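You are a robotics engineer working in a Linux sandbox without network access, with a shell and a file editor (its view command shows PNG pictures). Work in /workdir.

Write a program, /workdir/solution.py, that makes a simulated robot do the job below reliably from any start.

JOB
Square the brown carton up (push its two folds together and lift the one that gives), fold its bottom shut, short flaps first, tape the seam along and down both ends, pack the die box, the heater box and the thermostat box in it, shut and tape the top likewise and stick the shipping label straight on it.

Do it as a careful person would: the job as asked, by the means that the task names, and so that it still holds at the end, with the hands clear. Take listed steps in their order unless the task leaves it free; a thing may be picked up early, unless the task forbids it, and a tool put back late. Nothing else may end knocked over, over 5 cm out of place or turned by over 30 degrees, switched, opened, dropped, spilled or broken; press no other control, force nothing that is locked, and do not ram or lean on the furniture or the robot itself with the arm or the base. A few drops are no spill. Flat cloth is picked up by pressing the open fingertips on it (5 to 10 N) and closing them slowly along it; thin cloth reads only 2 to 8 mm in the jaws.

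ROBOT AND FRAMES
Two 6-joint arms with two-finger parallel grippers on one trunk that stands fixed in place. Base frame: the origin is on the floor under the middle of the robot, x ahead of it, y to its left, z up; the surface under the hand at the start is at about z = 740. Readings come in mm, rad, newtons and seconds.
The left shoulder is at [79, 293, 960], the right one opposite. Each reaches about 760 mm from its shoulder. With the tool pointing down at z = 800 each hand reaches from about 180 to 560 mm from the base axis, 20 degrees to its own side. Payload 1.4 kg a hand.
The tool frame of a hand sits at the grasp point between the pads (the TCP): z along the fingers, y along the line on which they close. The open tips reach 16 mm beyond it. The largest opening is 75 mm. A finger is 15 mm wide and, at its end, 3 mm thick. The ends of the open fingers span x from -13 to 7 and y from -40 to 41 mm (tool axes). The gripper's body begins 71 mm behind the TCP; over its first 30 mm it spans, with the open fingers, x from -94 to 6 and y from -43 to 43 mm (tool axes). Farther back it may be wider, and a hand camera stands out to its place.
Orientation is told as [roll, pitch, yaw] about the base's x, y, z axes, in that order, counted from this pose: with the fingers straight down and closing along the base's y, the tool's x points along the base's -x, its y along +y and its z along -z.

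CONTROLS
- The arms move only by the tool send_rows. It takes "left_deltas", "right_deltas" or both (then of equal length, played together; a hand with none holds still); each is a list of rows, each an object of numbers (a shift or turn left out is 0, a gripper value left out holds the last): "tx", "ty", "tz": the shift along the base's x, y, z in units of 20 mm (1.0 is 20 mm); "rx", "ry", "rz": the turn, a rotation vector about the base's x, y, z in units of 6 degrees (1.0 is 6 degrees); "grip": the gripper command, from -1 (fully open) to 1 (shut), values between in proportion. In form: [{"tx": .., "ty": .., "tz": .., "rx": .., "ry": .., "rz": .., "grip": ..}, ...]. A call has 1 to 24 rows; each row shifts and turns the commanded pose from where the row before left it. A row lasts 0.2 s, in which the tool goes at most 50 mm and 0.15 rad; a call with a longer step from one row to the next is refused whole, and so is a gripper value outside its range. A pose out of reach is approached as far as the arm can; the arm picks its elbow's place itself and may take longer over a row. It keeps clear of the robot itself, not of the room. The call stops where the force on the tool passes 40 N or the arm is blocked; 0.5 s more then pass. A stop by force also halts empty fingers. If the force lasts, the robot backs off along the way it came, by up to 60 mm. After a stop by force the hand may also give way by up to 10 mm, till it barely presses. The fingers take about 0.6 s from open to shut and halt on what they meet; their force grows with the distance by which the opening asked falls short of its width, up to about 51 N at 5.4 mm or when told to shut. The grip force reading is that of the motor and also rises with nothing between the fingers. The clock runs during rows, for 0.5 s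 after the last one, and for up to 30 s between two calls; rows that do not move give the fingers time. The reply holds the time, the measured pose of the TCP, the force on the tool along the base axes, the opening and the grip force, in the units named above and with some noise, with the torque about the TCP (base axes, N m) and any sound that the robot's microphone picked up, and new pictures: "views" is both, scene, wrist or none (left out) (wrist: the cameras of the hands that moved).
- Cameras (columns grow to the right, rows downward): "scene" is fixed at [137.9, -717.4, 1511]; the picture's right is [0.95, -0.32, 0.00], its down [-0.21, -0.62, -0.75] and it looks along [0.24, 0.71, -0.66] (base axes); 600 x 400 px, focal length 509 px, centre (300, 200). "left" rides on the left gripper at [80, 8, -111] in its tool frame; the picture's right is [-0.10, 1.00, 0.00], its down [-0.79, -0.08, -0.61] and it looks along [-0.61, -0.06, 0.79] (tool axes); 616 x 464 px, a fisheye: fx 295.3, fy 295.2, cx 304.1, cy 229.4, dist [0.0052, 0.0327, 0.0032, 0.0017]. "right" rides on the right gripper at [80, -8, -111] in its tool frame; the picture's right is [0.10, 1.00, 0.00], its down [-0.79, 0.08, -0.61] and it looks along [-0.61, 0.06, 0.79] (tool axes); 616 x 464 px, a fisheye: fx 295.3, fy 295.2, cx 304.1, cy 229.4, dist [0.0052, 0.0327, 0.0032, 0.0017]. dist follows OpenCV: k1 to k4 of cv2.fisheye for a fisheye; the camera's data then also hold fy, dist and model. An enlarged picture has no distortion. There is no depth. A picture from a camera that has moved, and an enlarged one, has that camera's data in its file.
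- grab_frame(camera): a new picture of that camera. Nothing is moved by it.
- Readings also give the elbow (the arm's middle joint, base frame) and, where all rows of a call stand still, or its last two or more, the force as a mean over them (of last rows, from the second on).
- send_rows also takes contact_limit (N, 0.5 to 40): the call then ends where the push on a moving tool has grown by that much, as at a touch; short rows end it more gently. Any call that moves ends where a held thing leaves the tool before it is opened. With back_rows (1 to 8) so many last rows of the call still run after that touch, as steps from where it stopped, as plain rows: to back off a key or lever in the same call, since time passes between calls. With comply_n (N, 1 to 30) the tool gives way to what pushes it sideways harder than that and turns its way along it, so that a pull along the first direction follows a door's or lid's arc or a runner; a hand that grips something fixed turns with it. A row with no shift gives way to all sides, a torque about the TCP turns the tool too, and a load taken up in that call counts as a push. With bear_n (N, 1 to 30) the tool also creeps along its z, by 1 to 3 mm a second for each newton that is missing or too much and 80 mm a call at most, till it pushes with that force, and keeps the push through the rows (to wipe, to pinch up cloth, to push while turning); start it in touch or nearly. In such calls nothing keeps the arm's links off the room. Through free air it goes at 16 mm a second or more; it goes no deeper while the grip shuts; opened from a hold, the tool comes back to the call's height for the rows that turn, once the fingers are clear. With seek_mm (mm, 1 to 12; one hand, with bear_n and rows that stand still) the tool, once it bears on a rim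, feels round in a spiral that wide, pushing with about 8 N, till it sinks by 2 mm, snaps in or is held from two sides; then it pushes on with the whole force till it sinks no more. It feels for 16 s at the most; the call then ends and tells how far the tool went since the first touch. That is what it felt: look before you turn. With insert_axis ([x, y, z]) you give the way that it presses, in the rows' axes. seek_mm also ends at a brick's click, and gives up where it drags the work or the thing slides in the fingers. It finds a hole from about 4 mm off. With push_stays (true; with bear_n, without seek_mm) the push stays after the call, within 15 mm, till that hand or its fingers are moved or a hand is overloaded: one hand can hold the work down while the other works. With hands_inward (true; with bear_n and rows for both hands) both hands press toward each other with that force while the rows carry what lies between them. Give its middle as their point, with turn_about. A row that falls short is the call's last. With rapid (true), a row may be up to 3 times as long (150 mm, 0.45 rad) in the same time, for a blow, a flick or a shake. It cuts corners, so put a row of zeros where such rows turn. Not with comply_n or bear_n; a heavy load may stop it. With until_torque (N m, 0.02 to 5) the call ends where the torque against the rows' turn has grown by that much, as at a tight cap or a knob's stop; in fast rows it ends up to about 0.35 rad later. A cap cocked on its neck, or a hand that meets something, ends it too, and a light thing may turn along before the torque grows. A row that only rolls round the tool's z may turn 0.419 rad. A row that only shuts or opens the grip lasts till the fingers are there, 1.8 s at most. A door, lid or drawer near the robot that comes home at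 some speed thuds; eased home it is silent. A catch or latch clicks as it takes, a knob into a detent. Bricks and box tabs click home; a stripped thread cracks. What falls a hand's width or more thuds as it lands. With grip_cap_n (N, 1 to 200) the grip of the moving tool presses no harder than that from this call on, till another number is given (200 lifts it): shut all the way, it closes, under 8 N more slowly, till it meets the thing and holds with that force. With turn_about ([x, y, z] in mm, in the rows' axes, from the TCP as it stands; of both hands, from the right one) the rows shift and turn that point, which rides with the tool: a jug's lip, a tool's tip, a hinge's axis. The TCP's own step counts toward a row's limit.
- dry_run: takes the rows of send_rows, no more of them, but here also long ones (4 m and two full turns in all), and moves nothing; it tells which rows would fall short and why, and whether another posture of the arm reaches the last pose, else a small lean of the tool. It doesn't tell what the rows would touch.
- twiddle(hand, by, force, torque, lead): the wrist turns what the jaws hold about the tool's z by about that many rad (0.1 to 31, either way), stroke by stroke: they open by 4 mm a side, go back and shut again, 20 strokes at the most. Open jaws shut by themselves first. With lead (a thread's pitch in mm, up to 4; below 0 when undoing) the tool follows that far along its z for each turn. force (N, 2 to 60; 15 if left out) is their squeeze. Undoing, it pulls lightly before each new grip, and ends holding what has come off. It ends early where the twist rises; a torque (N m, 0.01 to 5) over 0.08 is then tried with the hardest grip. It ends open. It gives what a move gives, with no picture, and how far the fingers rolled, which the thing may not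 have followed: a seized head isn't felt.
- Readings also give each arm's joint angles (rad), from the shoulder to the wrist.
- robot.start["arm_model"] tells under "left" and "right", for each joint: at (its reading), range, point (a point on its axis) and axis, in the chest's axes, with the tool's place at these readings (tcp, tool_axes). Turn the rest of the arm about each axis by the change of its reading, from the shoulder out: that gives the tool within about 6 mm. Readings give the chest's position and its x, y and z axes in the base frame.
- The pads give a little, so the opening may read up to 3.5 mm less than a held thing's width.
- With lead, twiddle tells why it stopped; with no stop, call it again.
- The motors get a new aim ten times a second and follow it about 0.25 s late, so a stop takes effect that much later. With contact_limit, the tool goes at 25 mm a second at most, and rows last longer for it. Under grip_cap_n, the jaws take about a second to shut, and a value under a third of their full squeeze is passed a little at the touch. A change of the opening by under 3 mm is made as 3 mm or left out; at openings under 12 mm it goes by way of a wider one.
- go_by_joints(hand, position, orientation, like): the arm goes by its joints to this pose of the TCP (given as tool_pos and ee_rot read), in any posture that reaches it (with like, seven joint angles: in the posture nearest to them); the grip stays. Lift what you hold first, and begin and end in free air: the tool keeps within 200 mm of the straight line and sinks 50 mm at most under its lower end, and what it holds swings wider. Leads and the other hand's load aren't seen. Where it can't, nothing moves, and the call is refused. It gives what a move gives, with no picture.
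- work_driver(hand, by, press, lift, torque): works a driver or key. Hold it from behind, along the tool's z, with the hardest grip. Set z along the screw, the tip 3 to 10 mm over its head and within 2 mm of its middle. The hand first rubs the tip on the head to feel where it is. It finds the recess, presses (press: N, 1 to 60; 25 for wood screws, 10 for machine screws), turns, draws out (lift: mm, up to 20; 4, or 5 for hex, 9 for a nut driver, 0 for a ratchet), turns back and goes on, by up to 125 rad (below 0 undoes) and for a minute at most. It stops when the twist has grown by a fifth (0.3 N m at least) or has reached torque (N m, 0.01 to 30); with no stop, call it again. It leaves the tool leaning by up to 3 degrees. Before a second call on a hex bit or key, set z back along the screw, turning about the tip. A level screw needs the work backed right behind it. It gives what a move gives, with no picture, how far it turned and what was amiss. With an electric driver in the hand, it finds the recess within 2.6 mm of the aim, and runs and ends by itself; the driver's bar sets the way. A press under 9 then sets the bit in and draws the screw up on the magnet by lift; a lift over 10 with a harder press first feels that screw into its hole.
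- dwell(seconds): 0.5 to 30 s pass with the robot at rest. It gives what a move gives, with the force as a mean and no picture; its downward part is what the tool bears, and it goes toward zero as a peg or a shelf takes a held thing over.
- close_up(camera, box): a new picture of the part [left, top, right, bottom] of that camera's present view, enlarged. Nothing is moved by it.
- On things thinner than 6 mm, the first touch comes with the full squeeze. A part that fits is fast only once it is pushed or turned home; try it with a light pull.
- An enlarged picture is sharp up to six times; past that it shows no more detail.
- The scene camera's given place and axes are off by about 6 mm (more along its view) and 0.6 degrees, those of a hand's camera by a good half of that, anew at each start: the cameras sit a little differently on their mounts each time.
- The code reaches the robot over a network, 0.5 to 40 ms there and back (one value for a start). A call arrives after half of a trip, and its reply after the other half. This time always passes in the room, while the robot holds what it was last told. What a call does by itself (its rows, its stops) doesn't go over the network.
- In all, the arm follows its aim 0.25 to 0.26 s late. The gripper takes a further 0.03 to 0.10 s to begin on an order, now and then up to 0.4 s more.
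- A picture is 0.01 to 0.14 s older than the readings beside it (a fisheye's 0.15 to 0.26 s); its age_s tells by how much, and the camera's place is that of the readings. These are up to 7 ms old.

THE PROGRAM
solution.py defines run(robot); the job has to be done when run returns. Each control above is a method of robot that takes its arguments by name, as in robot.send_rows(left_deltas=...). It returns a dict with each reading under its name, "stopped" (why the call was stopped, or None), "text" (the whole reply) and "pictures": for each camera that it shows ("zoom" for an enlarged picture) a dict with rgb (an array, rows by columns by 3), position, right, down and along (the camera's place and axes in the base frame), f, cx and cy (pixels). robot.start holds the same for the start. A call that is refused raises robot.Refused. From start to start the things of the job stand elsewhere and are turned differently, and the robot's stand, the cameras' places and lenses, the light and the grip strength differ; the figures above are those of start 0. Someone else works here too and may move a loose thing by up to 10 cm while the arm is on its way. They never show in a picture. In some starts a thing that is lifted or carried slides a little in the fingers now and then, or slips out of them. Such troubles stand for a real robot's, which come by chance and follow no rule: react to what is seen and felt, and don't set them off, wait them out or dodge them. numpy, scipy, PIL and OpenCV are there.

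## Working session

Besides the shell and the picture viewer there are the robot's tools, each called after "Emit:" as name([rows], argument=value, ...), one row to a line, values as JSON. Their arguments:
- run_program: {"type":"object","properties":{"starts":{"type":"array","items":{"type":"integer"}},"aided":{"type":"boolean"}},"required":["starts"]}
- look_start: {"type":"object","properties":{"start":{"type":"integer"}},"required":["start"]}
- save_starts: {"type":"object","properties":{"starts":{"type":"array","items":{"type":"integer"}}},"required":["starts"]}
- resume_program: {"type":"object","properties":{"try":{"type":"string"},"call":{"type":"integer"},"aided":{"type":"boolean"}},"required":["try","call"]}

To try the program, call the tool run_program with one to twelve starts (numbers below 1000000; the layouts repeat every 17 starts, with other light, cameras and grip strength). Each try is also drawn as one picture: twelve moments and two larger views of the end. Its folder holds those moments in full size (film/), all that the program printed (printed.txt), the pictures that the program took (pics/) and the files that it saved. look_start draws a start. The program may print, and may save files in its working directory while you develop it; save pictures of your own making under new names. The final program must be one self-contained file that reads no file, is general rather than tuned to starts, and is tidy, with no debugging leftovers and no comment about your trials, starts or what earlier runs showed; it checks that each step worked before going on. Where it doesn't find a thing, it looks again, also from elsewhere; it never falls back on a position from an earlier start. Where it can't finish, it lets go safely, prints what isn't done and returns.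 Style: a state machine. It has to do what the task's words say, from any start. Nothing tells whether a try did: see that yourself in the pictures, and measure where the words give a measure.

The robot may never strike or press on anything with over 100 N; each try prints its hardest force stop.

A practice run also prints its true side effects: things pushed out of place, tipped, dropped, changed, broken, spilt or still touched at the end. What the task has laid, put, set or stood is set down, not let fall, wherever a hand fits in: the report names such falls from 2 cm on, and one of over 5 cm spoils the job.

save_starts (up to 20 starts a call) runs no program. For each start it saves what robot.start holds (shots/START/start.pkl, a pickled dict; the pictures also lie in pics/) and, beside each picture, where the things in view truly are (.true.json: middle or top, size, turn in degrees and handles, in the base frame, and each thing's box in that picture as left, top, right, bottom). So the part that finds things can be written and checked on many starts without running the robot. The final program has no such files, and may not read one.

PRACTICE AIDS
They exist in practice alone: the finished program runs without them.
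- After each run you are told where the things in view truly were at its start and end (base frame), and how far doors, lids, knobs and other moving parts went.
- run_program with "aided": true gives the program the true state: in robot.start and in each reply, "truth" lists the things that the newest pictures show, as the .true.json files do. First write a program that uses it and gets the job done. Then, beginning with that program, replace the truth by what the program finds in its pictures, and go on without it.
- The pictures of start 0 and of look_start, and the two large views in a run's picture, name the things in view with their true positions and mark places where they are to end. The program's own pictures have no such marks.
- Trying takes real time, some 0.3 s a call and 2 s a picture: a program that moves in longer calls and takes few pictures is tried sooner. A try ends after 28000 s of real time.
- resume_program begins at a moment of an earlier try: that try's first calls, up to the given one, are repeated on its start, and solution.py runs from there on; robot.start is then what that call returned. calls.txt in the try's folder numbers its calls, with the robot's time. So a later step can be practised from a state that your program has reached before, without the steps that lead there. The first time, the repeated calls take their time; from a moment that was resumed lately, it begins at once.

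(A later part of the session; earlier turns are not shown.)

```bash
cd /workdir; cat src/c_things.py src/d_space.py
```

```text
# ---------------------------------------------------------------- the things

class Block:
    """A box, or a cylinder about its third axis; its paint tells how it looks."""
    RING = np.array([(cosd(a), sind(a), z) for a in range(0, 360, 18) for z in (-1, 1)])

    def __init__(self, centre, size, paint=None, axes=np.eye(3), hull=CORNERS):
        self.centre, self.half, self.paint, self.axes, self.hull = V(*centre), V(*size)/2, paint, axes, hull

    def corners(self):
        return self.centre + (self.hull*self.half) @ self.axes.T

    def placed(self, p, R):
        return Block(p + R @ self.centre, 2*self.half, self.paint, R @ self.axes, self.hull)

    def distance(self, points):
        d = np.abs((points - self.centre) @ self.axes)
        if self.hull is self.RING:
            d[..., 0], d[..., 1] = np.hypot(d[..., 0], d[..., 1]), 0
        d = d - self.half
        return np.linalg.norm(np.maximum(d, 0), axis=-1) + np.minimum(d.max(-1), 0)


class Thing:
    """Something that rests on the table. Its state x is its place, its heading and what else may vary, each with a doubt.

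    It looks the same after a turn by period; enough is the share of its edges that a picture has to show."""

    def __init__(self, parts, period=360, enough=0.5, doubt=(15, 15, 10)):
        self.parts, self.period, self.enough, self.doubt, self.x = parts, period, enough, V(*doubt), np.zeros(len(doubt))

    @property
    def place(self):
        return on_table(self.x)

    @property
    def axes(self):
        return rz(self.x[2])

    def blocks(self, x=None):
        x = self.x if x is None else x
        return [part.placed(on_table(x), rz(x[2])) for part in self.parts]

    def corners(self, x=None):
        return np.vstack([block.corners() for block in self.blocks(x)])


class Carton(Thing):
    """The carton, lying or standing. x also holds the angle between its walls and those of the upper four flaps."""
    LONG, SHORT, WALL, FLAP, CARD = 200.0, 140.0, 101.0, 70.0, 4.0

    def __init__(self):
        super().__init__([], 180, 0.4, (15, 15, 10, 0, 0, 0, 0, 0))
        self.lying, self.lower, self.x[3] = True, 0.0, 2.0

    def middle(self, x=None):
        """The middle of the walls."""
        x = self.x if x is None else x
        if self.lying:
            return on_table(x) + (self.CARD + self.SHORT/2*abs(sind(x[3])))*EZ
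        return on_table(x) + (52 if self.lower else 121)*EZ

    def blocks(self, x=None):
        x = self.x if x is None else x
        slant, parts = toward(x[3]), []
        for k, (along, width, across, depth, crease) in enumerate(
                [(slant, self.SHORT, EX, self.LONG, 47)]*2 + [(EX, self.LONG, slant, self.SHORT, 51)]*2):
            side = (-1, 1)[k % 2]
            out = cross(along, EZ)*side*(1 if k < 2 else -1)
            middle = side*depth/2*across + self.CARD/2*out
            parts.append(Block(middle, (width + 4, self.CARD, self.WALL), 'card', np.column_stack([along, out, EZ])))
            for end, angle in ((1, x[4 + k]), (-1, self.lower)):
                flap = cosd(angle)*end*EZ - sind(angle)*out
                parts.append(Block(middle + crease*end*EZ + self.FLAP/2*flap, (width - 5, self.CARD, self.FLAP), 'card',
                                   np.column_stack([along, cross(flap, along), flap])))
        R = rz(x[2]) @ rot(EX, 90) if self.lying else rz(x[2])
        return [part.placed(self.middle(x), R) for part in parts]


BOXES = {'heater box': [Block((0, 0, 18), (115, 46, 36)), Block((0, 0, 36), (115, 46, 0.1), 'pale'),
                        Block((0, 0, 36), (96, 30, 0.1), 'ink')],
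         'die box': [Block((0, 0, 20), (110, 52, 40), 'green')], 'thermostat box': [Block((0, 0, 19), (62, 46, 38), 'orange')]}
GUN = [Block((-86.7, -18.5, 29), (127, 20, 29), 'red'), Block((36.4, 9.2, 29), (106, 106, 48), 'orange', hull=Block.RING),
       Block((36.4, 9.2, 54), (74, 74, 1), 'red', hull=Block.RING), Block((141, -50, 29), (25, 25, 52), 'dark', hull=Block.RING),
       Block((100, -35, 29), (80, 30, 48), None, rz(-20))]
FEEDER = [Block((0, 30.3, 36.5), (119, 109, 73), 'dark'), Block((0, 0, 75), (76, 114, 0.2), 'white')]
SHEET = [Block((0, 0, 0), (420, 306, 1)), Block((101, -95, 1), (97, 68, 1), 'card'),
         Block((-97, -101, 1), (92, 70, 1), 'card', hull=Block.RING), Block((-45, 0, 1), (84, 62, 1), 'card', hull=Block.RING)]
LEAFLET = [part.placed(V(0, -20, 132), rot(EX, 60)) for part in SHEET]
FINGER = np.array([(6, 0, 16), (6, 3, 16), (-7, 0, 16), (6, 0, -10), (-18, 0, -10), (6, 8, -10)], float)


def things_of_the_job():
    things = {'carton': Carton(), 'label feeder': Thing(FEEDER), 'tape gun': Thing(GUN), 'leaflet': Thing(LEAFLET, doubt=(0, 0, 0))}
    return things | {name: Thing(parts, 180, 0.65) for name, parts in reversed(BOXES.items())}


# ---------------------------------------------------------------- free space

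class Space:
    """Plans the arms' ways among the things that are known."""

    def __init__(self, rig):
        self.rig, self.arm, self.things = rig, rig.arm, {}
        chest = V(*rig.now['chest position'])
        self.body = Block(chest - 260*EZ, (250, 900, 600))
        self.top = Block((500, 0, TABLE - 200), (2000, 3000, 400))
        self.random = np.random.default_rng(0)

    def blocks(self, without=()):
        return [block for name, thing in self.things.items() if name not in without for block in thing.blocks()]

    def clearance(self, h, q, gap=None, without=(), tips=True, extra=()):
        """Least distance from an arm in these postures to the things, the table and the robot's body."""
        centres, radii = self.arm[h].spheres(q, gap)
        least = (self.body.distance(centres[..., :-Arm.LINKS + 3, :]) - radii[:-Arm.LINKS + 3]).min(-1) + 15
        first = 0 if tips else Arm.TIPS
        for block in self.blocks(without) + [self.top] + list(extra):
            least = np.minimum(least, (block.distance(centres[..., first:, :]) - radii[first:]).min(-1))
        return least

    def apart(self, left, right, gaps=(None, None)):
        """Least distance between the arms in these postures."""
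        (a, ra), (b, rb) = self.arm[LEFT].spheres(left, gaps[0]), self.arm[RIGHT].spheres(right, gaps[1])
        square = dot(a, a)[..., :, None] + dot(b, b)[..., None, :] - 2*a @ np.swapaxes(b, -1, -2)
        return (np.sqrt(np.maximum(square, 0)) - ra[:, None] - rb).min((-1, -2))

    def room(self, moving, gap=None):
        """Clearance of the moving arms, also from each other."""
        q = {h: moving.get(h, self.arm[h].q) for h in HANDS}
        least = self.apart(q[LEFT], q[RIGHT]) - 25
        for h in moving:
            least = np.minimum(least, self.clearance(h, q[h]))
        return least

    def free(self, start, end, need):
        """Is the straight way by the joints clear? Near its ends less room will do."""
        n = 2 + int(max(np.abs(end[h] - start[h]).max() for h in end)/0.05)
        s = np.linspace(0, 1, n)
        room = self.room({h: start[h] + s[:, None]*(end[h] - start[h]) for h in end})
        steps = np.arange(n)
        return bool((room >= np.minimum(need, np.minimum(room[0] + 3*steps, room[-1] + 3*steps[::-1]) - 2)).all())

    def route(self, h, end):
        """Postures that lead one arm to a posture."""
        arm = self.arm[h]
        start = arm.q
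        for need in (25, 12):
            if self.free({h: start}, {h: end}, need):
                return [end]
            share = self.random.uniform(size=(600, 1))
            vias = start + share*(end - start) + self.random.normal(size=(600, 6))*0.35*self.random.uniform(0.3, 1.5, (600, 1))
            vias = vias[arm.margin(vias) > 10]
            vias = vias[self.room({h: vias}) > need + 10]
            vias = sorted(vias, key=lambda q: norm(q - start) + norm(q - end))[:80]
            first, second = [], []
            for via in vias:
                there, onward = self.free({h: start}, {h: via}, need), self.free({h: via}, {h: end}, need)
                if there and onward:
                    return [via, end]
                first += [via]*there
                second += [via]*onward
            pairs = sorted(((a, b) for a in first[:12] for b in second[:12]), key=lambda pair: norm(pair[0] - pair[1]))
            for a, b in pairs[:40]:
                if self.free({h: a}, {h: b}, need):
                    return [a, b, end]
        return None

    def travel(self, gaps={}, **ends):
        """Takes the named arms to these postures: together if that is clear, else one by one."""
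        ends = {h: q for h, q in ends.items() if np.abs(q - self.arm[h].q).max() > 0.005 or h in gaps}
        if ends and self.free({h: self.arm[h].q for h in ends}, ends, 25):
            return self.rig.move(**{h: Goal(q=q, gap=gaps.get(h)) for h, q in ends.items()})
        while ends:
            for h in ends:
                way = self.route(h, ends[h]) if self.room({h: ends[h]}) > -15 else None
                if way is not None:
                    self.rig.move(**{h: [Goal(q=q, gap=gaps.get(h)) for q in way]})
                    del ends[h]
                    break
            else:
                raise Trouble(f"no free way for the {' or '.join(ends)} arm")

    def rate(self, h, at, R, point=TIP, **how):
        """How well poses are reached: the lesser of the joints' margin (degrees) and the clearance (mm)."""
        q, margin = self.arm[h].solve(at - R @ point, R)
        return np.minimum(margin, self.clearance(h, q, **how) + 5)

    def posture(self, h, at, R, point=TIP):
        q, margin = self.arm[h].solve(at - R @ point, R)
        if margin < -5:
            raise Trouble(f'out of reach for the {h} arm')
        return q

    def hiding(self, h, q, eye, points):
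        """The share of these points that an arm hides from a camera."""
        centres, radii = self.arm[h].spheres(q)
        sight, offset = unit(points - eye), centres - eye
        along = offset @ sight.T
        hit = (dot(offset, offset)[..., None] - along**2 < (radii[:, None] + 8)**2) & (along < np.linalg.norm(points - eye, axis=1))
        return hit.any(-2).mean(-1)

    def make_way(self, eye, points, hands=HANDS):
        """Takes the arms out of a camera's sight of these points."""
        ends = {}
        for h in hands:
            arm = self.arm[h]
            turns = (0, 20) if h == LEFT else (-100, -80, -60, -40, -20, 0, 20)
            q = np.radians([(turn, lift, bend, np.clip(pitch - lift - bend, -70, 70), 90, 0) for turn in turns
                            for lift in (-40, -20, 0, 20) for bend in (60, 80, 100, 120) for pitch in (120, 160)])
            q[:, 5] = np.clip(arm.q[5], -0.8, 0.8)
            q = np.vstack([arm.q, q])
            cost = np.abs(q - arm.q).max(1) + 12*self.hiding(h, q, eye, points) + 20*((self.room({h: q}) < 30) | (arm.margin(q) < 8))
            ends[h] = q[np.argmin(cost)]
        self.travel(**ends)
```

```bash
cd /workdir; cat src/e_see.py src/f_sight.py
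```

```text
# ---------------------------------------------------------------- seeing

def ramp(value, low, high):
    return np.clip((value - low)/(high - low), 0, 1)


def disc(radius):
    return cv2.getStructuringElement(cv2.MORPH_ELLIPSE, (2*max(1, round(radius)) + 1,)*2)


def sample(image, uv):
    uv = (uv - 0.5).astype(np.float32)
    return cv2.remap(image, uv[..., 0], uv[..., 1], cv2.INTER_LINEAR, borderMode=cv2.BORDER_CONSTANT)


def fill(image, uv, value):
    cv2.fillConvexPoly(image, cv2.convexHull(np.round(np.clip(uv - 0.5, -3e3, 3e3)*8).astype(np.int32)), value, shift=3)


def white_of(picture):
    """The colour of the pale room in a wide picture."""
    rgb = cv2.blur(picture['rgb'], (5, 5))[::4, ::4].reshape(-1, 3).astype(float)
    rgb = rgb[(rgb.sum(1) > 250) & (rgb.max(1) < 250) & (np.ptp(rgb, axis=1) < 0.25*rgb.max(1))]
    return np.median(rgb/rgb.mean(1, keepdims=True), 0)*np.median(rgb.mean(1))


class View:
    """A picture without distortion. Its camera truly sits off its given place by error: a shift, and a turn about pivot."""
    CHROMA = {'card': (0.19, 0.21, 0.3, 0.7), 'orange': (0.41, 0.35, 0.58, 0.8), 'red': (0.62, 0.02, 0.3, 0.7),
              'green': (-0.72, 0.47, 0.25, 0.65)}

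    def __init__(self, picture, white, unknowns):
        self.eye = self.pivot = V(*picture['position'])
        self.error, self.doubt, self.gain = np.zeros(6), np.zeros(6), np.zeros((6, unknowns))
        self.axes = np.array([picture['right'], picture['down'], picture['along']], float)
        self.f, self.centre = picture['f'], V(picture['cx'], picture['cy'])
        rgb = picture['rgb']
        if picture.get('model') == 'fisheye':
            lens = np.array([[picture['f'], 0, picture['cx'] - 0.5], [0, picture['fy'], picture['cy'] - 0.5], [0, 0, 1]])
            self.f, self.centre = 260.0, V(400, 260)
            plain = np.array([[self.f, 0, 399.5], [0, self.f, 259.5], [0, 0, 1]])
            maps = cv2.fisheye.initUndistortRectifyMap(lens, V(*picture['dist']), np.eye(3), plain, (800, 520), cv2.CV_32FC1)
            rgb = cv2.remap(rgb, *maps, cv2.INTER_LINEAR)
        self.rgb = cv2.GaussianBlur(rgb.astype(np.float32), (0, 0), 0.8)/white.astype(np.float32)
        self.grey, self.maps = self.rgb.mean(2), {}
        top = self.rgb.max(2) + 0.03
        self.chroma = np.dstack([self.rgb[..., 0] - self.rgb[..., 1], self.rgb[..., 1] - self.rgb[..., 2]])/top[..., None]
        robot = (self.grey < 0.5) & (np.abs(cv2.blur(self.chroma, (5, 5))).sum(2) < 0.25)
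        self.shown = 1 - cv2.dilate(cv2.morphologyEx(robot.astype(np.float32), cv2.MORPH_OPEN, disc(4)), disc(2))
        self.whole = cv2.erode((self.grey > 0.005).astype(np.float32), disc(3))

    def paint(self, name):
        """How much each pixel looks like this paint, from 0 to 1; pale is the brightness with the print taken out."""
        if name not in self.maps:
            if name in self.CHROMA:
                a, b, low, high = self.CHROMA[name]
                share, off = self.chroma @ V(a, b)/(a*a + b*b), np.abs(self.chroma @ V(-b, a))/(a*a + b*b)
                image = ramp(share, low, high)*ramp(off/np.maximum(share, 0.5), 0.45, 0.25)
            elif name == 'dark':
                image = ramp(self.grey, 0.62, 0.42)*ramp(np.abs(self.chroma).sum(2), 0.4, 0.3)
            elif name == 'white':
                image = ramp(self.grey, 0.6, 0.95)
            elif name == 'pale':
                image = np.log(cv2.morphologyEx(self.grey, cv2.MORPH_CLOSE, disc(4)) + 0.05)/0.1
            else:
                colourless = cv2.erode((np.abs(cv2.blur(self.chroma, (5, 5))).sum(2) < 0.22).astype(np.float32), disc(3))
                image = ramp(self.paint('pale') - np.log(self.grey + 0.05)/0.1, 0.8, 2.5)*colourless
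            self.maps[name] = image.astype(np.float32)
        return self.maps[name]

    def visible(self, name):
        return self.shown*self.whole if name in self.CHROMA else self.whole

    def local(self, points, error=None):
        error = self.error if error is None else error
        return ((points - self.pivot - error[:3]) @ exp_rot(error[3:]) + self.pivot - self.eye) @ self.axes.T

    def project(self, points, error=None):
        d = self.local(points, error)
        return self.centre + self.f*d[..., :2]/np.maximum(d[..., 2:], 5.0)

    def hide(self, centres, radii):
        """Leaves out what lies behind these balls."""
        for (u, v), d, radius in zip(self.project(centres), self.local(centres), radii):
            if d[2] > 1.3*radius and max(abs(u), abs(v)) < 3000:
                cv2.circle(self.whole, (round(u), round(v)), round(self.f*radius*norm(d)/d[2]**2), 0, -1)

    def chart(self, name, points, covered):
        """Whether a paint shows (0.5) or not (-0.5) at a grid of points; it doesn't on these blocks."""
        uv, bare = self.project(points), np.ones_like(self.whole)
        for block in covered:
            if self.local(block.corners())[:, 2].min() > 15:
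                fill(bare, self.project(block.corners()), 0)
        image = sample(self.paint(name), uv)
        if name == 'pale':
            image = ramp(image - cv2.GaussianBlur(image, (0, 0), 2.5), -0.3, 0.4)
        elif name == 'ink':
            image = ramp(cv2.GaussianBlur(image, (0, 0), 1.1), 0, 0.25)
        return (image*sample(bare, uv) - 0.5)*sample(self.visible(name), uv)

    def outline(self, blocks):
        """Points on the edges that should show: corners between which each lies, the share of the way, its paint."""
        corners = [block.corners() for block in blocks]
        first = np.cumsum([0] + [len(c) for c in corners])
        uv, depth = self.project(np.vstack(corners)), self.local(np.vstack(corners))[:, 2]
        names = [block.paint != 'ink' and depth[first[k]:first[k + 1]].min() > 15 and block.paint for k, block in enumerate(blocks)]
        codes = np.zeros(self.grey.shape, np.float32)
        for k in np.argsort([-norm(c.max(0)*EZ + c.mean(0)*FLAT - self.eye) for c in corners]):
            if names[k]:
                fill(codes, uv[first[k]:first[k + 1]], names.index(names[k]) + 1)
        found = []
        for k, name in enumerate(names):
            if not name:
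                continue
            hull = first[k] + cv2.convexHull(uv[first[k]:first[k + 1]].astype(np.float32), returnPoints=False)[:, 0]
            for a, b in zip(hull, np.roll(hull, -1)):
                n = min(60, round(norm(uv[b] - uv[a])/7))
                found += [(a, b, (i + 0.5)/n, names.index(name)) for i in range(n)]
        if not found:
            return None
        a, b, share, paint = map(np.array, zip(*found))
        way = unit(uv[b] - uv[a])
        at, normal = uv[a] + share[:, None]*(uv[b] - uv[a]), way[:, ::-1]*V(1, -1)
        inner, outer = sample(codes, at[:, None] + V(-1.5, 3)[:, None]*normal[:, None]).T
        keep = (np.abs(inner - paint - 1) < 0.3) & (np.abs(outer - paint - 1) > 0.7) | (inner + outer == 0)
        return (a[keep], b[keep], share[keep], normal[keep], np.array(names, object)[paint[keep]]) if keep.any() else None

    def edges(self, at, normal, paints, reach):
        """How far along its normal each edge is seen, how clearly, and whether its place is in sight."""
        steps = np.arange(-reach - 3, reach + 4)
        grid = at[:, None] + steps[:, None]*normal[:, None]
        step, sight = np.zeros((2, len(at), 2*reach + 1))
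        for name in set(paints):
            rows = paints == name
            profile, shown = sample(self.paint(name), grid[rows]), sample(self.visible(name), grid[rows])
            windows = np.lib.stride_tricks.sliding_window_view
            change = windows(profile, 7, 1) @ V(0.25, 0.35, 0.4, 0, -0.4, -0.35, -0.25)
            sight[rows] = windows(shown, 7, 1).min(2)
            step[rows] = (np.tanh(change) if name == 'pale' else change)*(sight[rows] > 0.9)
        best = np.argmax(step*(1 - 0.5*(steps[3:-3]/reach)**2), 1).clip(1, 2*reach - 1)
        before, peak, after = (step[np.arange(len(at)), best + k] for k in (-1, 0, 1))
        offset = best - reach + np.clip(0.5*(after - before)/np.maximum(2*peak - before - after, 1e-3), -1, 1)
        return offset, ramp(peak, 0.25, 0.55), sight[:, reach] > 0.9


class Fit:
    """Adjusts the states of things, and the cameras' errors, till the things' edges lie on those seen.

    reach: how far (mm) an edge is sought in each round. match: the share of the edges in sight that lie right."""

    def __init__(self, views, things, bias, spread, reach=(25, 15, 8, 5, 3, 3), starts=None, trust=1.0, guess=None):
        self.things, self.cuts = things, np.cumsum([len(thing.x) for thing in things])[:-1]
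        start = np.concatenate(starts or [thing.x for thing in things])
        doubt = np.concatenate([thing.doubt for thing in things])/trust
        free, root = np.flatnonzero(doubt), np.linalg.cholesky(spread)
        size = len(free) + len(bias) + 6*len(views)
        to_state, to_bias = np.eye(len(start))[:, free]*doubt[free] @ np.eye(size)[:len(free)], root @ np.eye(size)[len(free):][:len(bias)]
        to_error = [view.gain @ to_bias + view.doubt[:, None]*np.eye(size)[size - 6*k - 6:][:6] for k, view in enumerate(views)]
        change = np.zeros(size) if guess is None else np.linalg.lstsq(to_bias, guess - bias, rcond=None)[0]
        for mm in reach:
            x = start + to_state @ change
            blocks, points = self.blocks(x), self.corners(x)
            varied = [self.corners(x + 0.2*np.eye(len(x))[j]) for j in free]
            H, g, tally = np.eye(size), -change, np.full(3, 1e-6)
            for view, gain in zip(views, to_error):
                view.error = view.gain @ bias + gain @ change
                outline = view.outline(blocks)
                if outline is None:
                    continue
                a, b, share, normal, paints = outline

                def places(points, error=None):
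                    uv = view.project(points, error)
                    return uv[a] + share[:, None]*(uv[b] - uv[a])
                at, scale = places(points), np.median(view.local(points[a])[:, 2])/view.f
                offset, clear, sight = view.edges(at, normal, paints, int(np.clip(mm/scale, 3, 45)))
                moved = [(places(other) - at)/0.2 for other in varied]
                moved += [(places(points, view.error + step) - at)/step.max() for step in np.diag([0.2]*3 + [1e-3]*3)]
                J, offset = dot(np.array(moved), normal).T @ np.vstack([to_state[free], gain])*scale, offset*scale
                worth, trial = clear*min(1.0, 7*scale/25)/(0.5 + 0.5*scale)**2, np.zeros(size)
                for tolerance in (0.6*mm, 0.3*mm + 0.3, 0.15*mm + 0.6):
                    weight = worth/(1 + ((offset - J @ trial)/tolerance)**2)
                    trial = np.linalg.solve(np.eye(size) + J.T*weight @ J, J.T @ (weight*offset))
                H, g = H + J.T*weight @ J, g + J.T @ (weight*offset)
                tally += ((clear > 0.3) & (np.abs(offset) < 1.5 + scale) & sight).sum(), sight.sum(), len(sight)
            change = change + np.linalg.solve(H, g)
        left = np.linalg.inv(H)
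        self.states, self.bias = np.split(start + to_state @ change, self.cuts), bias + to_bias @ change
        self.spread, self.doubt = to_bias @ left @ to_bias.T, np.sqrt(np.diag(to_state @ left @ to_state.T))
        self.matched, self.match, self.sight = tally[0], tally[0]/tally[1], tally[1]/tally[2]

    def blocks(self, x):
        return [block for thing, state in zip(self.things, np.split(x, self.cuts)) for block in thing.blocks(state)]

    def corners(self, x):
        return np.vstack([block.corners() for block in self.blocks(x)])


def marks_of(blocks):
    """For each paint of a shape: points that should show it (+1), and points round them that should not (-1)."""
    blocks, groups = [block for block in blocks if block.paint and block.half[:2].max() > 20], []
    for paint in dict.fromkeys(block.paint for block in blocks):
        own, inside = [block for block in blocks if block.paint == paint], []
        for block in own:
            share = block.hull[::1 if block.hull is CORNERS else 3]*np.maximum(0, block.half - 3 - 0.05*block.half.max())
            over = [other for other in blocks if other.paint not in (paint, 'ink') and other.centre[2] > block.centre[2]]
            inside += [p for p in block.centre + np.vstack([share, share*V(0.35, 0.8, 1), share*V(0.85, 0.2, 1)]) @ block.axes.T
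                       if all(other.distance(p*FLAT + other.centre*EZ) > 0 for other in over)]
        corners = np.vstack([block.corners() for block in own])
        rim = corners[cv2.convexHull(corners[:, :2].astype(np.float32), returnPoints=False)[:, 0]]
        around = [a + s*(b - a) + (5 + 0.06*norm(a*FLAT))*unit(cross((b - a)*FLAT, EZ)) for a, b in zip(rim, np.roll(rim, -1, 0))
                  for s in np.linspace(0, 1, 2 + int(norm((b - a)*FLAT)/30))[:-1]]
        groups += [(paint, inside, 1)] + [(paint, around, -1)]*(paint != 'ink')
    return groups


def likely_states(view, thing, low, high, covered, step=5):
    """States between two corners of the table in which a thing's paints show, with their scores; the best first."""
    x = thing.x*(np.arange(len(thing.x)) > 2)
    groups, charts = marks_of(thing.blocks(x)), {}
    pad = int(max(norm(p*FLAT) for _, points, _ in groups for p in points))//step + 2
    xs, ys = (np.arange(low[k]//step - pad, high[k]//step + pad + 1)*step for k in range(2))
    grid = np.stack(np.meshgrid(xs, ys, 0, indexing='ij'), -1)[:, :, 0]
    headings = thing.x[2] + np.arange(-thing.period/2, thing.period/2, 6 if pad > 25 else 12)
    scores = np.zeros((len(groups), len(headings), len(xs) - 2*pad, len(ys) - 2*pad), np.float32)
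    for (paint, points, sign), sums in zip(groups, scores):
        for p in points:
            key = paint, round(p[2]/6)*6
            if key not in charts:
                charts[key] = view.chart(paint, grid + key[1]*EZ, covered)
            shifts = pad + np.round((p[0] + 1j*p[1])*np.exp(1j*np.radians(headings))/step).view(float).reshape(-1, 2).astype(int)
            for total, (i, j) in zip(sums, shifts):
                total += charts[key][i:i + total.shape[0], j:j + total.shape[1]]
        sums *= sign/len(points)
    scores, found = scores.mean(0) + scores.min(0), []
    for _ in range(4):
        k, i, j = np.unravel_index(np.argmax(scores), scores.shape)
        found.append((np.concatenate([[xs[pad + i], ys[pad + j], headings[k]], x[3:]]), float(scores[k, i, j])))
        scores[np.abs(wrap(headings - headings[k], thing.period)) < 25, max(0, i - 6):i + 7, max(0, j - 6):j + 7] = -1
    return found


class Sight:
    """The cameras. They find the things, and their own errors and those of the arms.

    bias: the scene camera's shift and turn, then for each arm its joints' offsets, its shift and that of its camera."""
    REGION = V(150, -700), V(900, 480)
    FIRST = {LEFT: 6, RIGHT: 18}

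    def __init__(self, rig, space):
        self.rig, self.space, self.things = rig, space, things_of_the_job()
        self.white = {camera: white_of(picture) for camera, picture in rig.now['pictures'].items()}
        root = np.diag([6, 6, 8, 0.01, 0.01, 0.01] + 2*[0.01, 0.012, 0.012, 0.05, 0.035, 0.035, 4, 4, 3, 4, 3, 5])
        for h, k in self.FIRST.items():
            root[k + 6:k + 9, k:k + 6] = -rig.arm[h].levers(rig.joints(h), TCP).T @ root[k:k + 6, k:k + 6]
        self.prior = self.bias, self.spread = np.zeros(len(root)), root @ root.T
        self.views = [self.view(camera, rig.now['pictures'][camera], True) for camera in ('scene', *HANDS)]
        self.wide = self.views[0]

    def view(self, camera, picture, check_mount=False):
        view = View(picture, self.white[camera], len(self.bias))
        if camera == 'scene':
            view.gain[:, :6] = np.eye(6)
        else:
            arm, q, k = self.rig.nominal[camera], self.rig.joints(camera), self.FIRST[camera]
            view.pivot, R = arm.pose(q)
            view.gain[:3, k + 9:k + 12] = R
            if check_mount:
                self.check_mount(view, R, self.rig.gap(camera))
            view.gain[:, k:k + 9] = np.block([[arm.levers(q, TCP).T, np.eye(3)], [arm.chain(q)[2].T, np.zeros((3, 3))]])
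            view.doubt = V(1.3, 1.3, 1.3, 0.006, 0.006, 0.006)
        view.error = view.gain @ self.bias
        for h in HANDS:
            centres, radii = self.rig.arm[h].spheres(self.rig.joints(h))
            shown = slice(Arm.FINGERS if h == camera else None)
            view.hide(centres[shown], radii[shown] + 3)
        return view

    def check_mount(self, view, R, gap):
        """Learns how a hand's camera sits from where it shows the open fingers."""
        fingers = Thing([Block(view.pivot + R @ (side*gap/2*EY) - TABLE*EZ, (2, 2*side, 2), 'dark', R, FINGER) for side in (-1, 1)])
        fingers.doubt, view.doubt = np.zeros(3), V(0.5, 0.5, 0.5, 0, 0, 0)
        fit = Fit([view], [fingers], *self.prior, (10, 6, 3, 2, 1.5))
        if fit.match > 0.55:
            self.bias, self.prior = self.bias + fit.bias - self.prior[0], (fit.bias, fit.spread)

    def take(self, camera, points=None, check_mount=False):
        """A new picture; of the scene camera, enlarged round these points."""
        if camera == 'scene' and points is not None:
            uv, size = self.wide.project(points, self.bias[:6]), V(*self.wide.grey.shape[::-1])
            half = np.clip(((np.ptp(uv, axis=0) + 70)/size).max(), 0.25, 1)*size/2
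            middle = np.clip((uv.min(0) + uv.max(0))/2, half, size - half)
            if half[0] < 0.42*size[0]:
                box = [round(v) for v in (*middle - half, *middle + half)]
                return self.view(camera, self.rig.call('close_up', camera=camera, box=box)['pictures']['zoom'])
        return self.view(camera, self.rig.call('grab_frame', camera=camera)['pictures'][camera], check_mount)

    def search(self, view, name, low, high):
        """Seeks a thing between two corners of the table, and notes where it is."""
        thing, best = self.things[name], 0
        view.error = view.gain @ self.bias
        starts = likely_states(view, thing, low, high, self.space.blocks([name]))
        starts = [(state, score) for state, score in starts if score > 0.25] + [(thing.x, 0.6)]*(name in self.space.things)
        for state, score in starts:
            if thing.doubt.any():
                fit = Fit([view], [thing], self.bias, self.spread, (14, 8, 5, 3, 3), [state])
                state, score = fit.states[0], (fit.match + 0.2*(score + fit.sight))*(fit.match > 0.72 and fit.sight > thing.enough)
            if score > max(best, 0.45):
                best, thing.x, self.space.things[name] = score, state, thing
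        view.error = view.gain @ self.bias
        return best > 0

    def calibrate(self, views, known, reach, trust):
        """Fits all the known things at once, and learns the errors from that."""
        things = [thing for thing in self.space.things.values() if thing.doubt.any()]
        fit = things and Fit(views, things, *known, reach, trust=trust, guess=self.bias)
        if not fit or fit.match < 0.7 or fit.matched < 25:
            return False
        self.bias, self.spread = fit.bias, fit.spread
        for h, k in self.FIRST.items():
            self.rig.arm[h].offset, self.rig.arm[h].shift = fit.bias[k:k + 6], fit.bias[k + 6:k + 9]
        for thing, state in zip(things, fit.states):
            thing.x = state
        return True

    def gather(self, view):
        """Learns from a view, and seeks in it what is still missing."""
        if view.doubt.any() and not self.calibrate([view], (self.bias, 2*self.spread), (35, 25, 15, 8, 5), 8):
            return
        self.views.append(view)
        for name in self.things:
            if name not in self.space.things:
                self.search(view, name, *self.REGION)
        self.calibrate(self.views, self.prior, (6, 3), 1)

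    def survey(self):
        """Finds all the things, from the scene camera and from postures of the hands all over the table."""
        first, self.views = self.views, []
        self.gather(first[0])
        table = np.array([(x, y, TABLE) for x in (250, 400, 550) for y in range(-450, 301, 150)])
        self.space.make_way(self.wide.eye, table)
        self.gather(self.take('scene'))
        for view in first[1:]:
            self.gather(view)
        looks = [((400, 200, 890, 0, 10), (330, -170, 860, 30, 0)), ((380, -10, 860, 30, 10), (400, -450, 890, 0, 10)),
                 ((440, -60, 870, 20, 35), (330, -400, 860, -20, 20)), ((300, 220, 900, -10, 0), (400, -230, 860, 25, 30)),
                 ((480, 220, 900, 0, 35), (480, -480, 920, 0, 30)), ((260, 100, 930, 10, -5), (280, -520, 920, -10, 0))]
        for k, look in enumerate(looks):
            if k < 4 or len(self.space.things) < len(self.things):
                self.space.travel(**{h: self.space.posture(h, V(x, y, z), rot(EX, -roll*self.rig.arm[h].side) @ rot(EY, -pitch) @ DOWN)
                                     for h, (x, y, z, roll, pitch) in zip(HANDS, look)})
                for h in HANDS:
                    self.gather(self.take(h, check_mount=True))
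        missing = [name for name in self.things if name not in self.space.things and name != 'leaflet']
        if missing:
            raise Trouble(f"can't find the {' and the '.join(missing)}")
        if not self.calibrate(self.views, self.prior, (4, 3, 3), 1):
            raise Trouble("the pictures don't agree")
        self.turn_by_slots(self.things['carton'])

    def turn_by_slots(self, carton):
        """The flat carton's heading runs from its short upper panel to its long one; the slots lie between them."""
        def darkness(side):
            lines = np.array([[(side*(u - 30), side*v, 10) for v in (*range(-112, -60, 6), *range(64, 116, 6))] for u in range(-8, 9)])
            total = 0
            for view in self.views:
                uv = view.project(carton.place + lines @ carton.axes.T)
                shade = (np.log(sample(view.grey, uv) + 0.05)*sample(view.whole, uv).min(0)).sum(1)
                total += np.median(shade) - shade.min()
            return total
        carton.x[2] = wrap(carton.x[2] + 180*(darkness(-1) > darkness(1)))

    def peek(self, h, target, side):
        """Points a hand's camera at a place, from one side or the other."""
        arm = self.rig.arm[h]
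        poses = [rz(heading(target - arm.base) + turn) @ rot(EX, roll) @ rot(EY, -pitch) @ DOWN
                 for pitch in (5, 20, 35, 50) for roll in (0, 20*side) for turn in (0, 35*side)]
        q, margin = (np.array(part) for part in zip(*(arm.solve(target - far*R[:, 2], R) for far in (170, 230) for R in poses)))
        worth = np.minimum(np.minimum(margin, self.space.room({h: q})), 20) - 0.1*np.arange(len(q))
        if worth.max() > 0:
            self.space.travel(**{h: q[np.argmax(worth)]})
        return worth.max() > 0

    def glances(self, points, camera, free):
        """Ever more laborious views of these points; only the free hands are moved for them."""
        if camera:
            yield self.take(camera)
        uv = self.wide.project(points, self.bias[:6])
        if ((uv > 0) & (uv < self.wide.grey.shape[::-1])).all(1).mean() > 0.6:
            if sum(self.space.hiding(h, self.rig.joints(h), self.wide.eye, points) for h in HANDS) < 0.3 or not free:
                yield self.take('scene', points)
            if free:
                self.space.make_way(self.wide.eye, points, free)
                yield self.take('scene', points)
        middle = points.mean(0)
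        for h in sorted(free, key=lambda h: norm(middle - self.rig.arm[h].base)):
            for side in (1, -1):
                if self.peek(h, middle, side):
                    yield self.take(h)
        yield self.take('scene')

    def locate(self, name, camera=None, free=HANDS):
        """Finds a thing again; this hand's camera is tried first. Returns how far it lay from where it was believed."""
        thing = self.things[name]
        before = thing.corners()
        for view in self.glances(before, camera, free):
            if self.search(view, name, thing.x[:2] - 150, thing.x[:2] + 150):
                self.last = view
                return float(np.linalg.norm(thing.corners() - before, axis=1).max())
        raise Trouble(f"can't find the {name}")
```

```bash
cd /workdir; cat src/dev.py src/survey.py tools/ev.py tools/fake.py tools/replay.py dev/dbg.py
```

```text
np.set_printoptions(precision=1, suppress=True, linewidth=200)
import pickle, base64, time, zlib
NAMES={'tape gun':'red tape gun','label feeder':'shipping label'}
class DevRig(Rig):
    def __init__(s, robot):
        s.T = {}; s.newest = []; s.n = 0; s.log = []
        s.note(robot.start); Rig.__init__(s, robot)
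    def note(s, r):
        if r.get('truth'):
            s.newest = r['truth']
            for t in r['truth']: s.T[t['name'].replace('brown carton ', '')] = t
    def call(s, name, **kw):
        s.n += 1
        r = Rig.call(s, name, **kw); s.note(r)
        extra = [l for l in r['text'].split('\n') if l and not l.startswith(('left_','right_','clock','chest','left joints','right joints','truth','stops so far'))]
        if extra and name=='send_rows': print(f'[{s.n}] TEXT', extra)
        return r
    def move(s, **kw):
        Rig.move(s, **kw)
        if s.margin < -8: print(f'[{s.n}] IK MARGIN {s.margin:.0f}')
    def show(s, tag='', hands=HANDS):
        o = f"[{s.n}] {tag} t={s.now['clock']:.0f}"
        for h in hands:
            p, R = s.pose(h); pc, Rc = s.wanted(h)
            o += f" | {h[0]} {s.where(h)} e{s.where(h)-pc} r{np.degrees(norm(log_rot(R@Rc.T))):.1f} F{V(*s.now[h+'_contact_force']).round()} g{s.gap(h):.1f}"
        print(o)
def run(robot):
    b=DevRig(robot); sp=Space(b); S=Sight(b,sp); t0=time.process_time()
    try: S.survey()
    except Trouble as e: print('TROUBLE',e)
    o=f"t={b.now['clock']:.0f} cpu={time.process_time()-t0:.0f} views={len(S.views)}"
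    for n,t in sp.things.items():
        k=b.T.get(NAMES.get(n,n)); y=None
        if n=='carton': yaw=b.T['inside']['yaw']; y=V(*(V(*b.T['back wall']['centre'])-70*toward(yaw))[:2],yaw)
        elif k: y=V(*k['centre'][:2],k['yaw'])
        o+=f" {n[:4]}"+(f"{V(*(t.x-y if n!='carton' else t.x[:3]-y)[:2],wrap(t.x[2]-y[2],360 if n=='carton' else t.period))}" if y is not None else f"?{t.x}")
    print(o); print('sc',S.bias[:3],np.degrees(S.bias[3:6]),[(np.degrees(S.bias[k:k+6]),S.bias[k+6:k+12]) for k in (6,18)])
    pickle.dump(dict(T=b.T,x={n:t.x for n,t in sp.things.items()},bias=S.bias),open('log.pkl','wb'))
import pickle,sys,glob,json,time
for f in sorted(glob.glob('/workdir/src/[a-y]_*.py')): exec(open(f).read())
from PIL import Image, ImageDraw
np.set_printoptions(precision=1,suppress=True,linewidth=200)
NAMES={'tape gun':'red tape gun','label feeder':'shipping label'}
def things_of(T):
    th={}
    for n,t in things_of_the_job().items():
        if n=='carton':
            if 'back wall' not in T: continue
            yaw=T['inside']['yaw'] if 'inside' in T else T['brown carton']['yaw']; t.x[:2]=V(*T['back wall']['centre'])[:2]-70*toward(yaw)[:2]; t.x[2]=yaw
        elif NAMES.get(n,n) in T: k=T[NAMES.get(n,n)]; t.x=V(*k['centre'][:2],k['yaw'])
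        else: continue
        th[n]=t
    return th
def draw(view,blocks,scale=1,allp=False):
    im=Image.fromarray(np.clip(view.rgb*150*(0.6+0.4*(view.shown*view.whole)[...,None]),0,255).astype(np.uint8)); im=im.resize((int(im.width*scale),int(im.height*scale)),Image.LANCZOS); d=ImageDraw.Draw(im)
    o=view.outline(blocks) if blocks else None
    if o is not None:
        a,b,s,n,p=o; uv=view.project(np.vstack([k.corners() for k in blocks])); at=(uv[a]+s[:,None]*(uv[b]-uv[a]))*scale
        for x,y in at: d.ellipse([x-1.3,y-1.3,x+.3,y+.3],fill=(0,255,255))
    for k in blocks:
        if not k.paint:
            uv=view.project(k.corners())*scale; h=cv2.convexHull(uv.astype(np.float32))[:,0]; d.polygon([tuple(p) for p in h],outline=(255,0,255))
    return im
def mont(ims,cols,w,out='/tmp/m.png'):
    ims=[i.resize((w,int(i.height*w/i.width)),Image.LANCZOS) for i in ims]; h=max(i.height for i in ims)
    W=Image.new('RGB',(cols*w,h*((len(ims)+cols-1)//cols)))
    for k,i in enumerate(ims): W.paste(i,((k%cols)*w,(k//cols)*h))
    W.save(out)
def start(s): return pickle.load(open(f'/workdir/shots/{s%17}/start.pkl','rb'))
def truth(s):
    th={}
    for c in ['scene','left','right']:
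        for t in json.load(open(f'/workdir/shots/{s}/pics/000_{c}.true.json'))['things']: th[t['name'].replace('brown carton ','')]=t
    return th
def viewof(e,st):
    v=View(e['pic'],white_of(st['pictures'][e['cam']]),24); arms={h:Arm(h,st) for h in HANDS}
    if e['cam']=='scene': v.doubt=V(6,6,8,.01,.01,.01)
    else: v.pivot=e['pose'][e['cam']][0]; v.doubt=V(6,6,6,.07,.07,.07)
    for h in HANDS:
        c,r=arms[h].spheres(arms[h].solve(*e['pose'][h])[0],e['gap'][h]); n=40 if h==e['cam'] else 99; v.hide(c[:n],r[:n]+3)
    return v
Z=np.zeros(24); I=np.eye(24)
import pickle, numpy as np
from scipy.spatial.transform import Rotation as Rot
class Fake:
    """Perfect tracking, no world."""
    class Refused(Exception): pass
    def __init__(s,n):
        s.start=pickle.load(open(f'/workdir/shots/{n}/start.pkl','rb')); s.now=dict(s.start); s.t=0; s.calls=0
    def send_rows(s,left_deltas=None,right_deltas=None,**kw):
        n=dict(s.now); s.calls+=1
        for h,rows in (('left',left_deltas),('right',right_deltas)):
            if not rows: continue
            assert len(rows)<=24
            p=np.array(n[h+'_tool_pos'],float); R=Rot.from_euler('xyz',n[h+'_ee_rot'])
            for r in rows:
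                d=20*np.array([r.get(k,0) for k in ('tx','ty','tz')]); w=np.radians(6)*np.array([r.get(k,0) for k in ('rx','ry','rz')])
                assert np.linalg.norm(d)<=50 and np.linalg.norm(w)<=0.15
                p=p+d; R=Rot.from_rotvec(w)*R
                if 'grip' in r: n[h+'_finger_gap']=37.5*(1-r['grip'])
            n[h+'_tool_pos']=p; n[h+'_ee_rot']=R.as_euler('xyz'); k=len(rows)
        n['clock']+=0.2*k+0.5; n['text']=''; n['stopped']=None; s.now=n; return n
    def dwell(s,seconds): s.now['clock']+=seconds; s.now['text']=''; return s.now
    def grab_frame(s,camera): return dict(s.now,text='',pictures=s.start['pictures'])
    def close_up(s,camera,box): return dict(s.now,text='',pictures={'zoom':s.start['pictures'][camera]})
exec(open('/workdir/tools/ev.py').read()); exec(open('/workdir/tools/fake.py').read())
from multiprocessing import Pool
cv2.setNumThreads(1)
def put(rig,e):
    n=dict(rig.now)
    for h in HANDS:
        n[h+'_tool_pos']=e['pose'][h][0]; n[h+'_ee_rot']=Rotation.from_matrix(e['pose'][h][1]@DOWN).as_euler('xyz'); n[h+'_finger_gap']=rig.arm[h].gap=e['gap'][h]
    rig.now=n
def job(s):
    d=pickle.load(open(f'runs/059_start{s}/log.pkl','rb')); rig=Rig(Fake(s)); sp=Space(rig); S=Sight(rig,sp); T=things_of(d['T']); t0=time.time()
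    first,S.views=S.views,[]; S.gather(first[0]); L={(e['tag'],e['cam']):e for e in d['log']}
    def view(k): e=L[k]; put(rig,e); return S.view(e['cam'],e['pic'])
    S.gather(view(('park','scene')))
    for v in first[1:]: S.gather(v)
    use=[(t,t[:-1]) for t in USE if (t,t[:-1]) in L]
    for k in use: S.gather(view(k))
    S.calibrate(S.views,S.prior,(4,3,3),1); S.turn_by_slots(S.things['carton'])
    o=f'{s}: {len(S.views)}v {time.time()-t0:.0f}s sc{S.bias[:3]}{np.degrees(S.bias[3:6])}'
    for n,t in sp.things.items():
        if n in T: o+=f' {n[:4]}{V(*(t.x-T[n].x)[:2],wrap(t.x[2]-T[n].x[2],360 if n=="carton" else t.period)).round().astype(int)}'
    R=[]
    for k in L:
        if k in use or k[0][-1]=='8': continue
        if k[1]=='scene': continue
        v=view(k); e0=v.error.copy(); v.doubt=V(6,6,6,.02,.02,.02)
        f=Fit([v],[t for t in sp.things.values() if t.doubt.any()],S.bias,S.spread*1e-6,(15,8,5,3,3),trust=100)
        if f.match>0.75 and f.matched>60: R.append(v.error-e0)
    R=np.array(R); return o+f'\n     held-out n{len(R)} rms {np.sqrt((R**2).mean(0))*V(1,1,1,57,57,57)} max {np.abs(R).max(0)[:3]}'
USE=['left6','right3','left1','right6','left2','right2']
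if __name__=='__main__':
    for o in Pool(4).map(job,(9,2,0,11,12,15)): print(o)
np.set_printoptions(precision=1, suppress=True, linewidth=200)
class Dev(Rig):
    def __init__(s, robot):
        s.T = {}; s.newest = []; s.n = 0
        s.note(robot.start); Rig.__init__(s, robot)
    def note(s, r):
        if r.get('truth'):
            s.newest = r['truth']
            for t in r['truth']: s.T[t['name'].replace('brown carton ', '')] = t
    def call(s, name, **kw):
        s.n += 1
        r = Rig.call(s, name, **kw); s.note(r)
        if r.get('stopped'): print(f'[{s.n}] STOPPED', r['stopped'])
        extra = [l for l in r['text'].split('\n') if not l.startswith(('left_','right_','clock','chest','left joints','right joints','stopped','truth','stops so far'))]
        if extra and name=='send_rows': print(f'[{s.n}] TEXT', extra)
        return r
    def move(s, **kw):
        ok = Rig.move(s, **kw)
        if s.miss > 3: print(f'[{s.n}] IK MISS {s.miss:.0f}')
        return ok
    def show(s, tag='', hands=HANDS):
        o = f"[{s.n}] {tag} t={s.now['clock']:.0f}"
        for h in hands:
            p, R = s.pose(h); pc, Rc = s.wanted(h)
            o += f" | {h[0]} {s.where(h)} e{s.where(h)-pc} r{np.degrees(norm(log_rot(R@Rc.T))):.1f} F{V(*s.now[h+'_contact_force']).round()} g{s.gap(h):.1f}"
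        print(o)
    def pic(s, cam):
        return s.call('grab_frame', camera=cam)['pictures'][cam]
    def zoom(s, cam, box):
        w, h = (600, 400) if cam == 'scene' else (616, 464)
        return s.call('close_up', camera=cam, box=[int(v) for v in np.clip(box, 0, [w, h, w, h])])['pictures']['zoom']
def cstate(b, tag='', cam=None, walls=False):
    if cam: b.pic(cam)
    T = b.T; o = []
    names = {t['name'].replace('brown carton ', '') for t in b.newest}
    if 'brown carton' in names: t = T['brown carton']; o.append(f"C{t['centre']} yaw{t['yaw']} tilt{t['tilt']}")
    if 'inside' in names and 'brown carton' not in names: t = T['inside']; o.append(f"in{t['top']} yaw{t['yaw']}")
    for n in sorted(names):
        t = T[n]
        if 'now' in t and (not walls or 'wall' in n): o.append(''.join(w[0] if w!='back' else 'k' for w in n.split()[:2])+f"={t['now']:.0f}")
    print(f'[{b.n}]', tag, ' '.join(o))
import pickle, base64
RESUME = None
def checkpoint(b, name, S):
    d = dict(n=b.n, T=b.T, newest=b.newest, now={k: v for k, v in b.now.items() if k not in ('pictures',)}, arms={h: b.arm[h].__dict__ for h in HANDS}, S=S, name=name)
    pickle.dump(d, open(f'ck_{name}.pkl', 'wb'))
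    print(f'== CK {name} call {b.n}')
def stages(robot, *fs):
    S = {}; skip = None
    if RESUME:
        d = pickle.loads(base64.b64decode(RESUME))
        b = Dev.__new__(Dev); b.robot = robot; b.n = d['n']; b.T = d['T']; b.newest = d['newest']; b.now = d['now']; b.arm = {}
        for h in HANDS:
            a = Arm.__new__(Arm); a.__dict__.update(d['arms'][h]); b.arm[h] = a
            if not hasattr(a,'sag'):
                a.sag=np.zeros(6); a.drag=a.FRICTION.copy(); a.doubt=np.array([np.diag([20e-3, 0.3*f])**2 for f in a.FRICTION])
                a.command=a.ik(*a.sent,a.q,margin=-0.2)[0]; a.believed=a.seen=b.joints(h); a.trim=np.zeros(6)
                if np.abs(a.effort).max()<1e-6 or a.load is not None: a.observe(a.seen)
        S = d['S']; skip = d['name']
        names = [f.__name__ for f in fs]
        if skip in names: fs = fs[names.index(skip)+1:]
    else:
        b = Dev(robot)
    for f in fs:
        f(b, S); checkpoint(b, f.__name__, S)
def cfull(b, tag='', cam='scene'):
    if cam: b.pic(cam)
    o=[]
    for t in b.newest:
        n=t['name'].replace('brown carton ','')
        if 'carton' in t['name'] and n!='inside':
            o.append((''.join(w[0] if w!='back' else 'k' for w in n.split()[:2]))+str([int(x) for x in t['centre']]).replace(' ','')+(f"={t['now']:.0f}" if 'now' in t else f"y{t['yaw']:.0f}t{t['tilt']}"))
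    print(f'[{b.n}]',tag,' '.join(sorted(o)))
```

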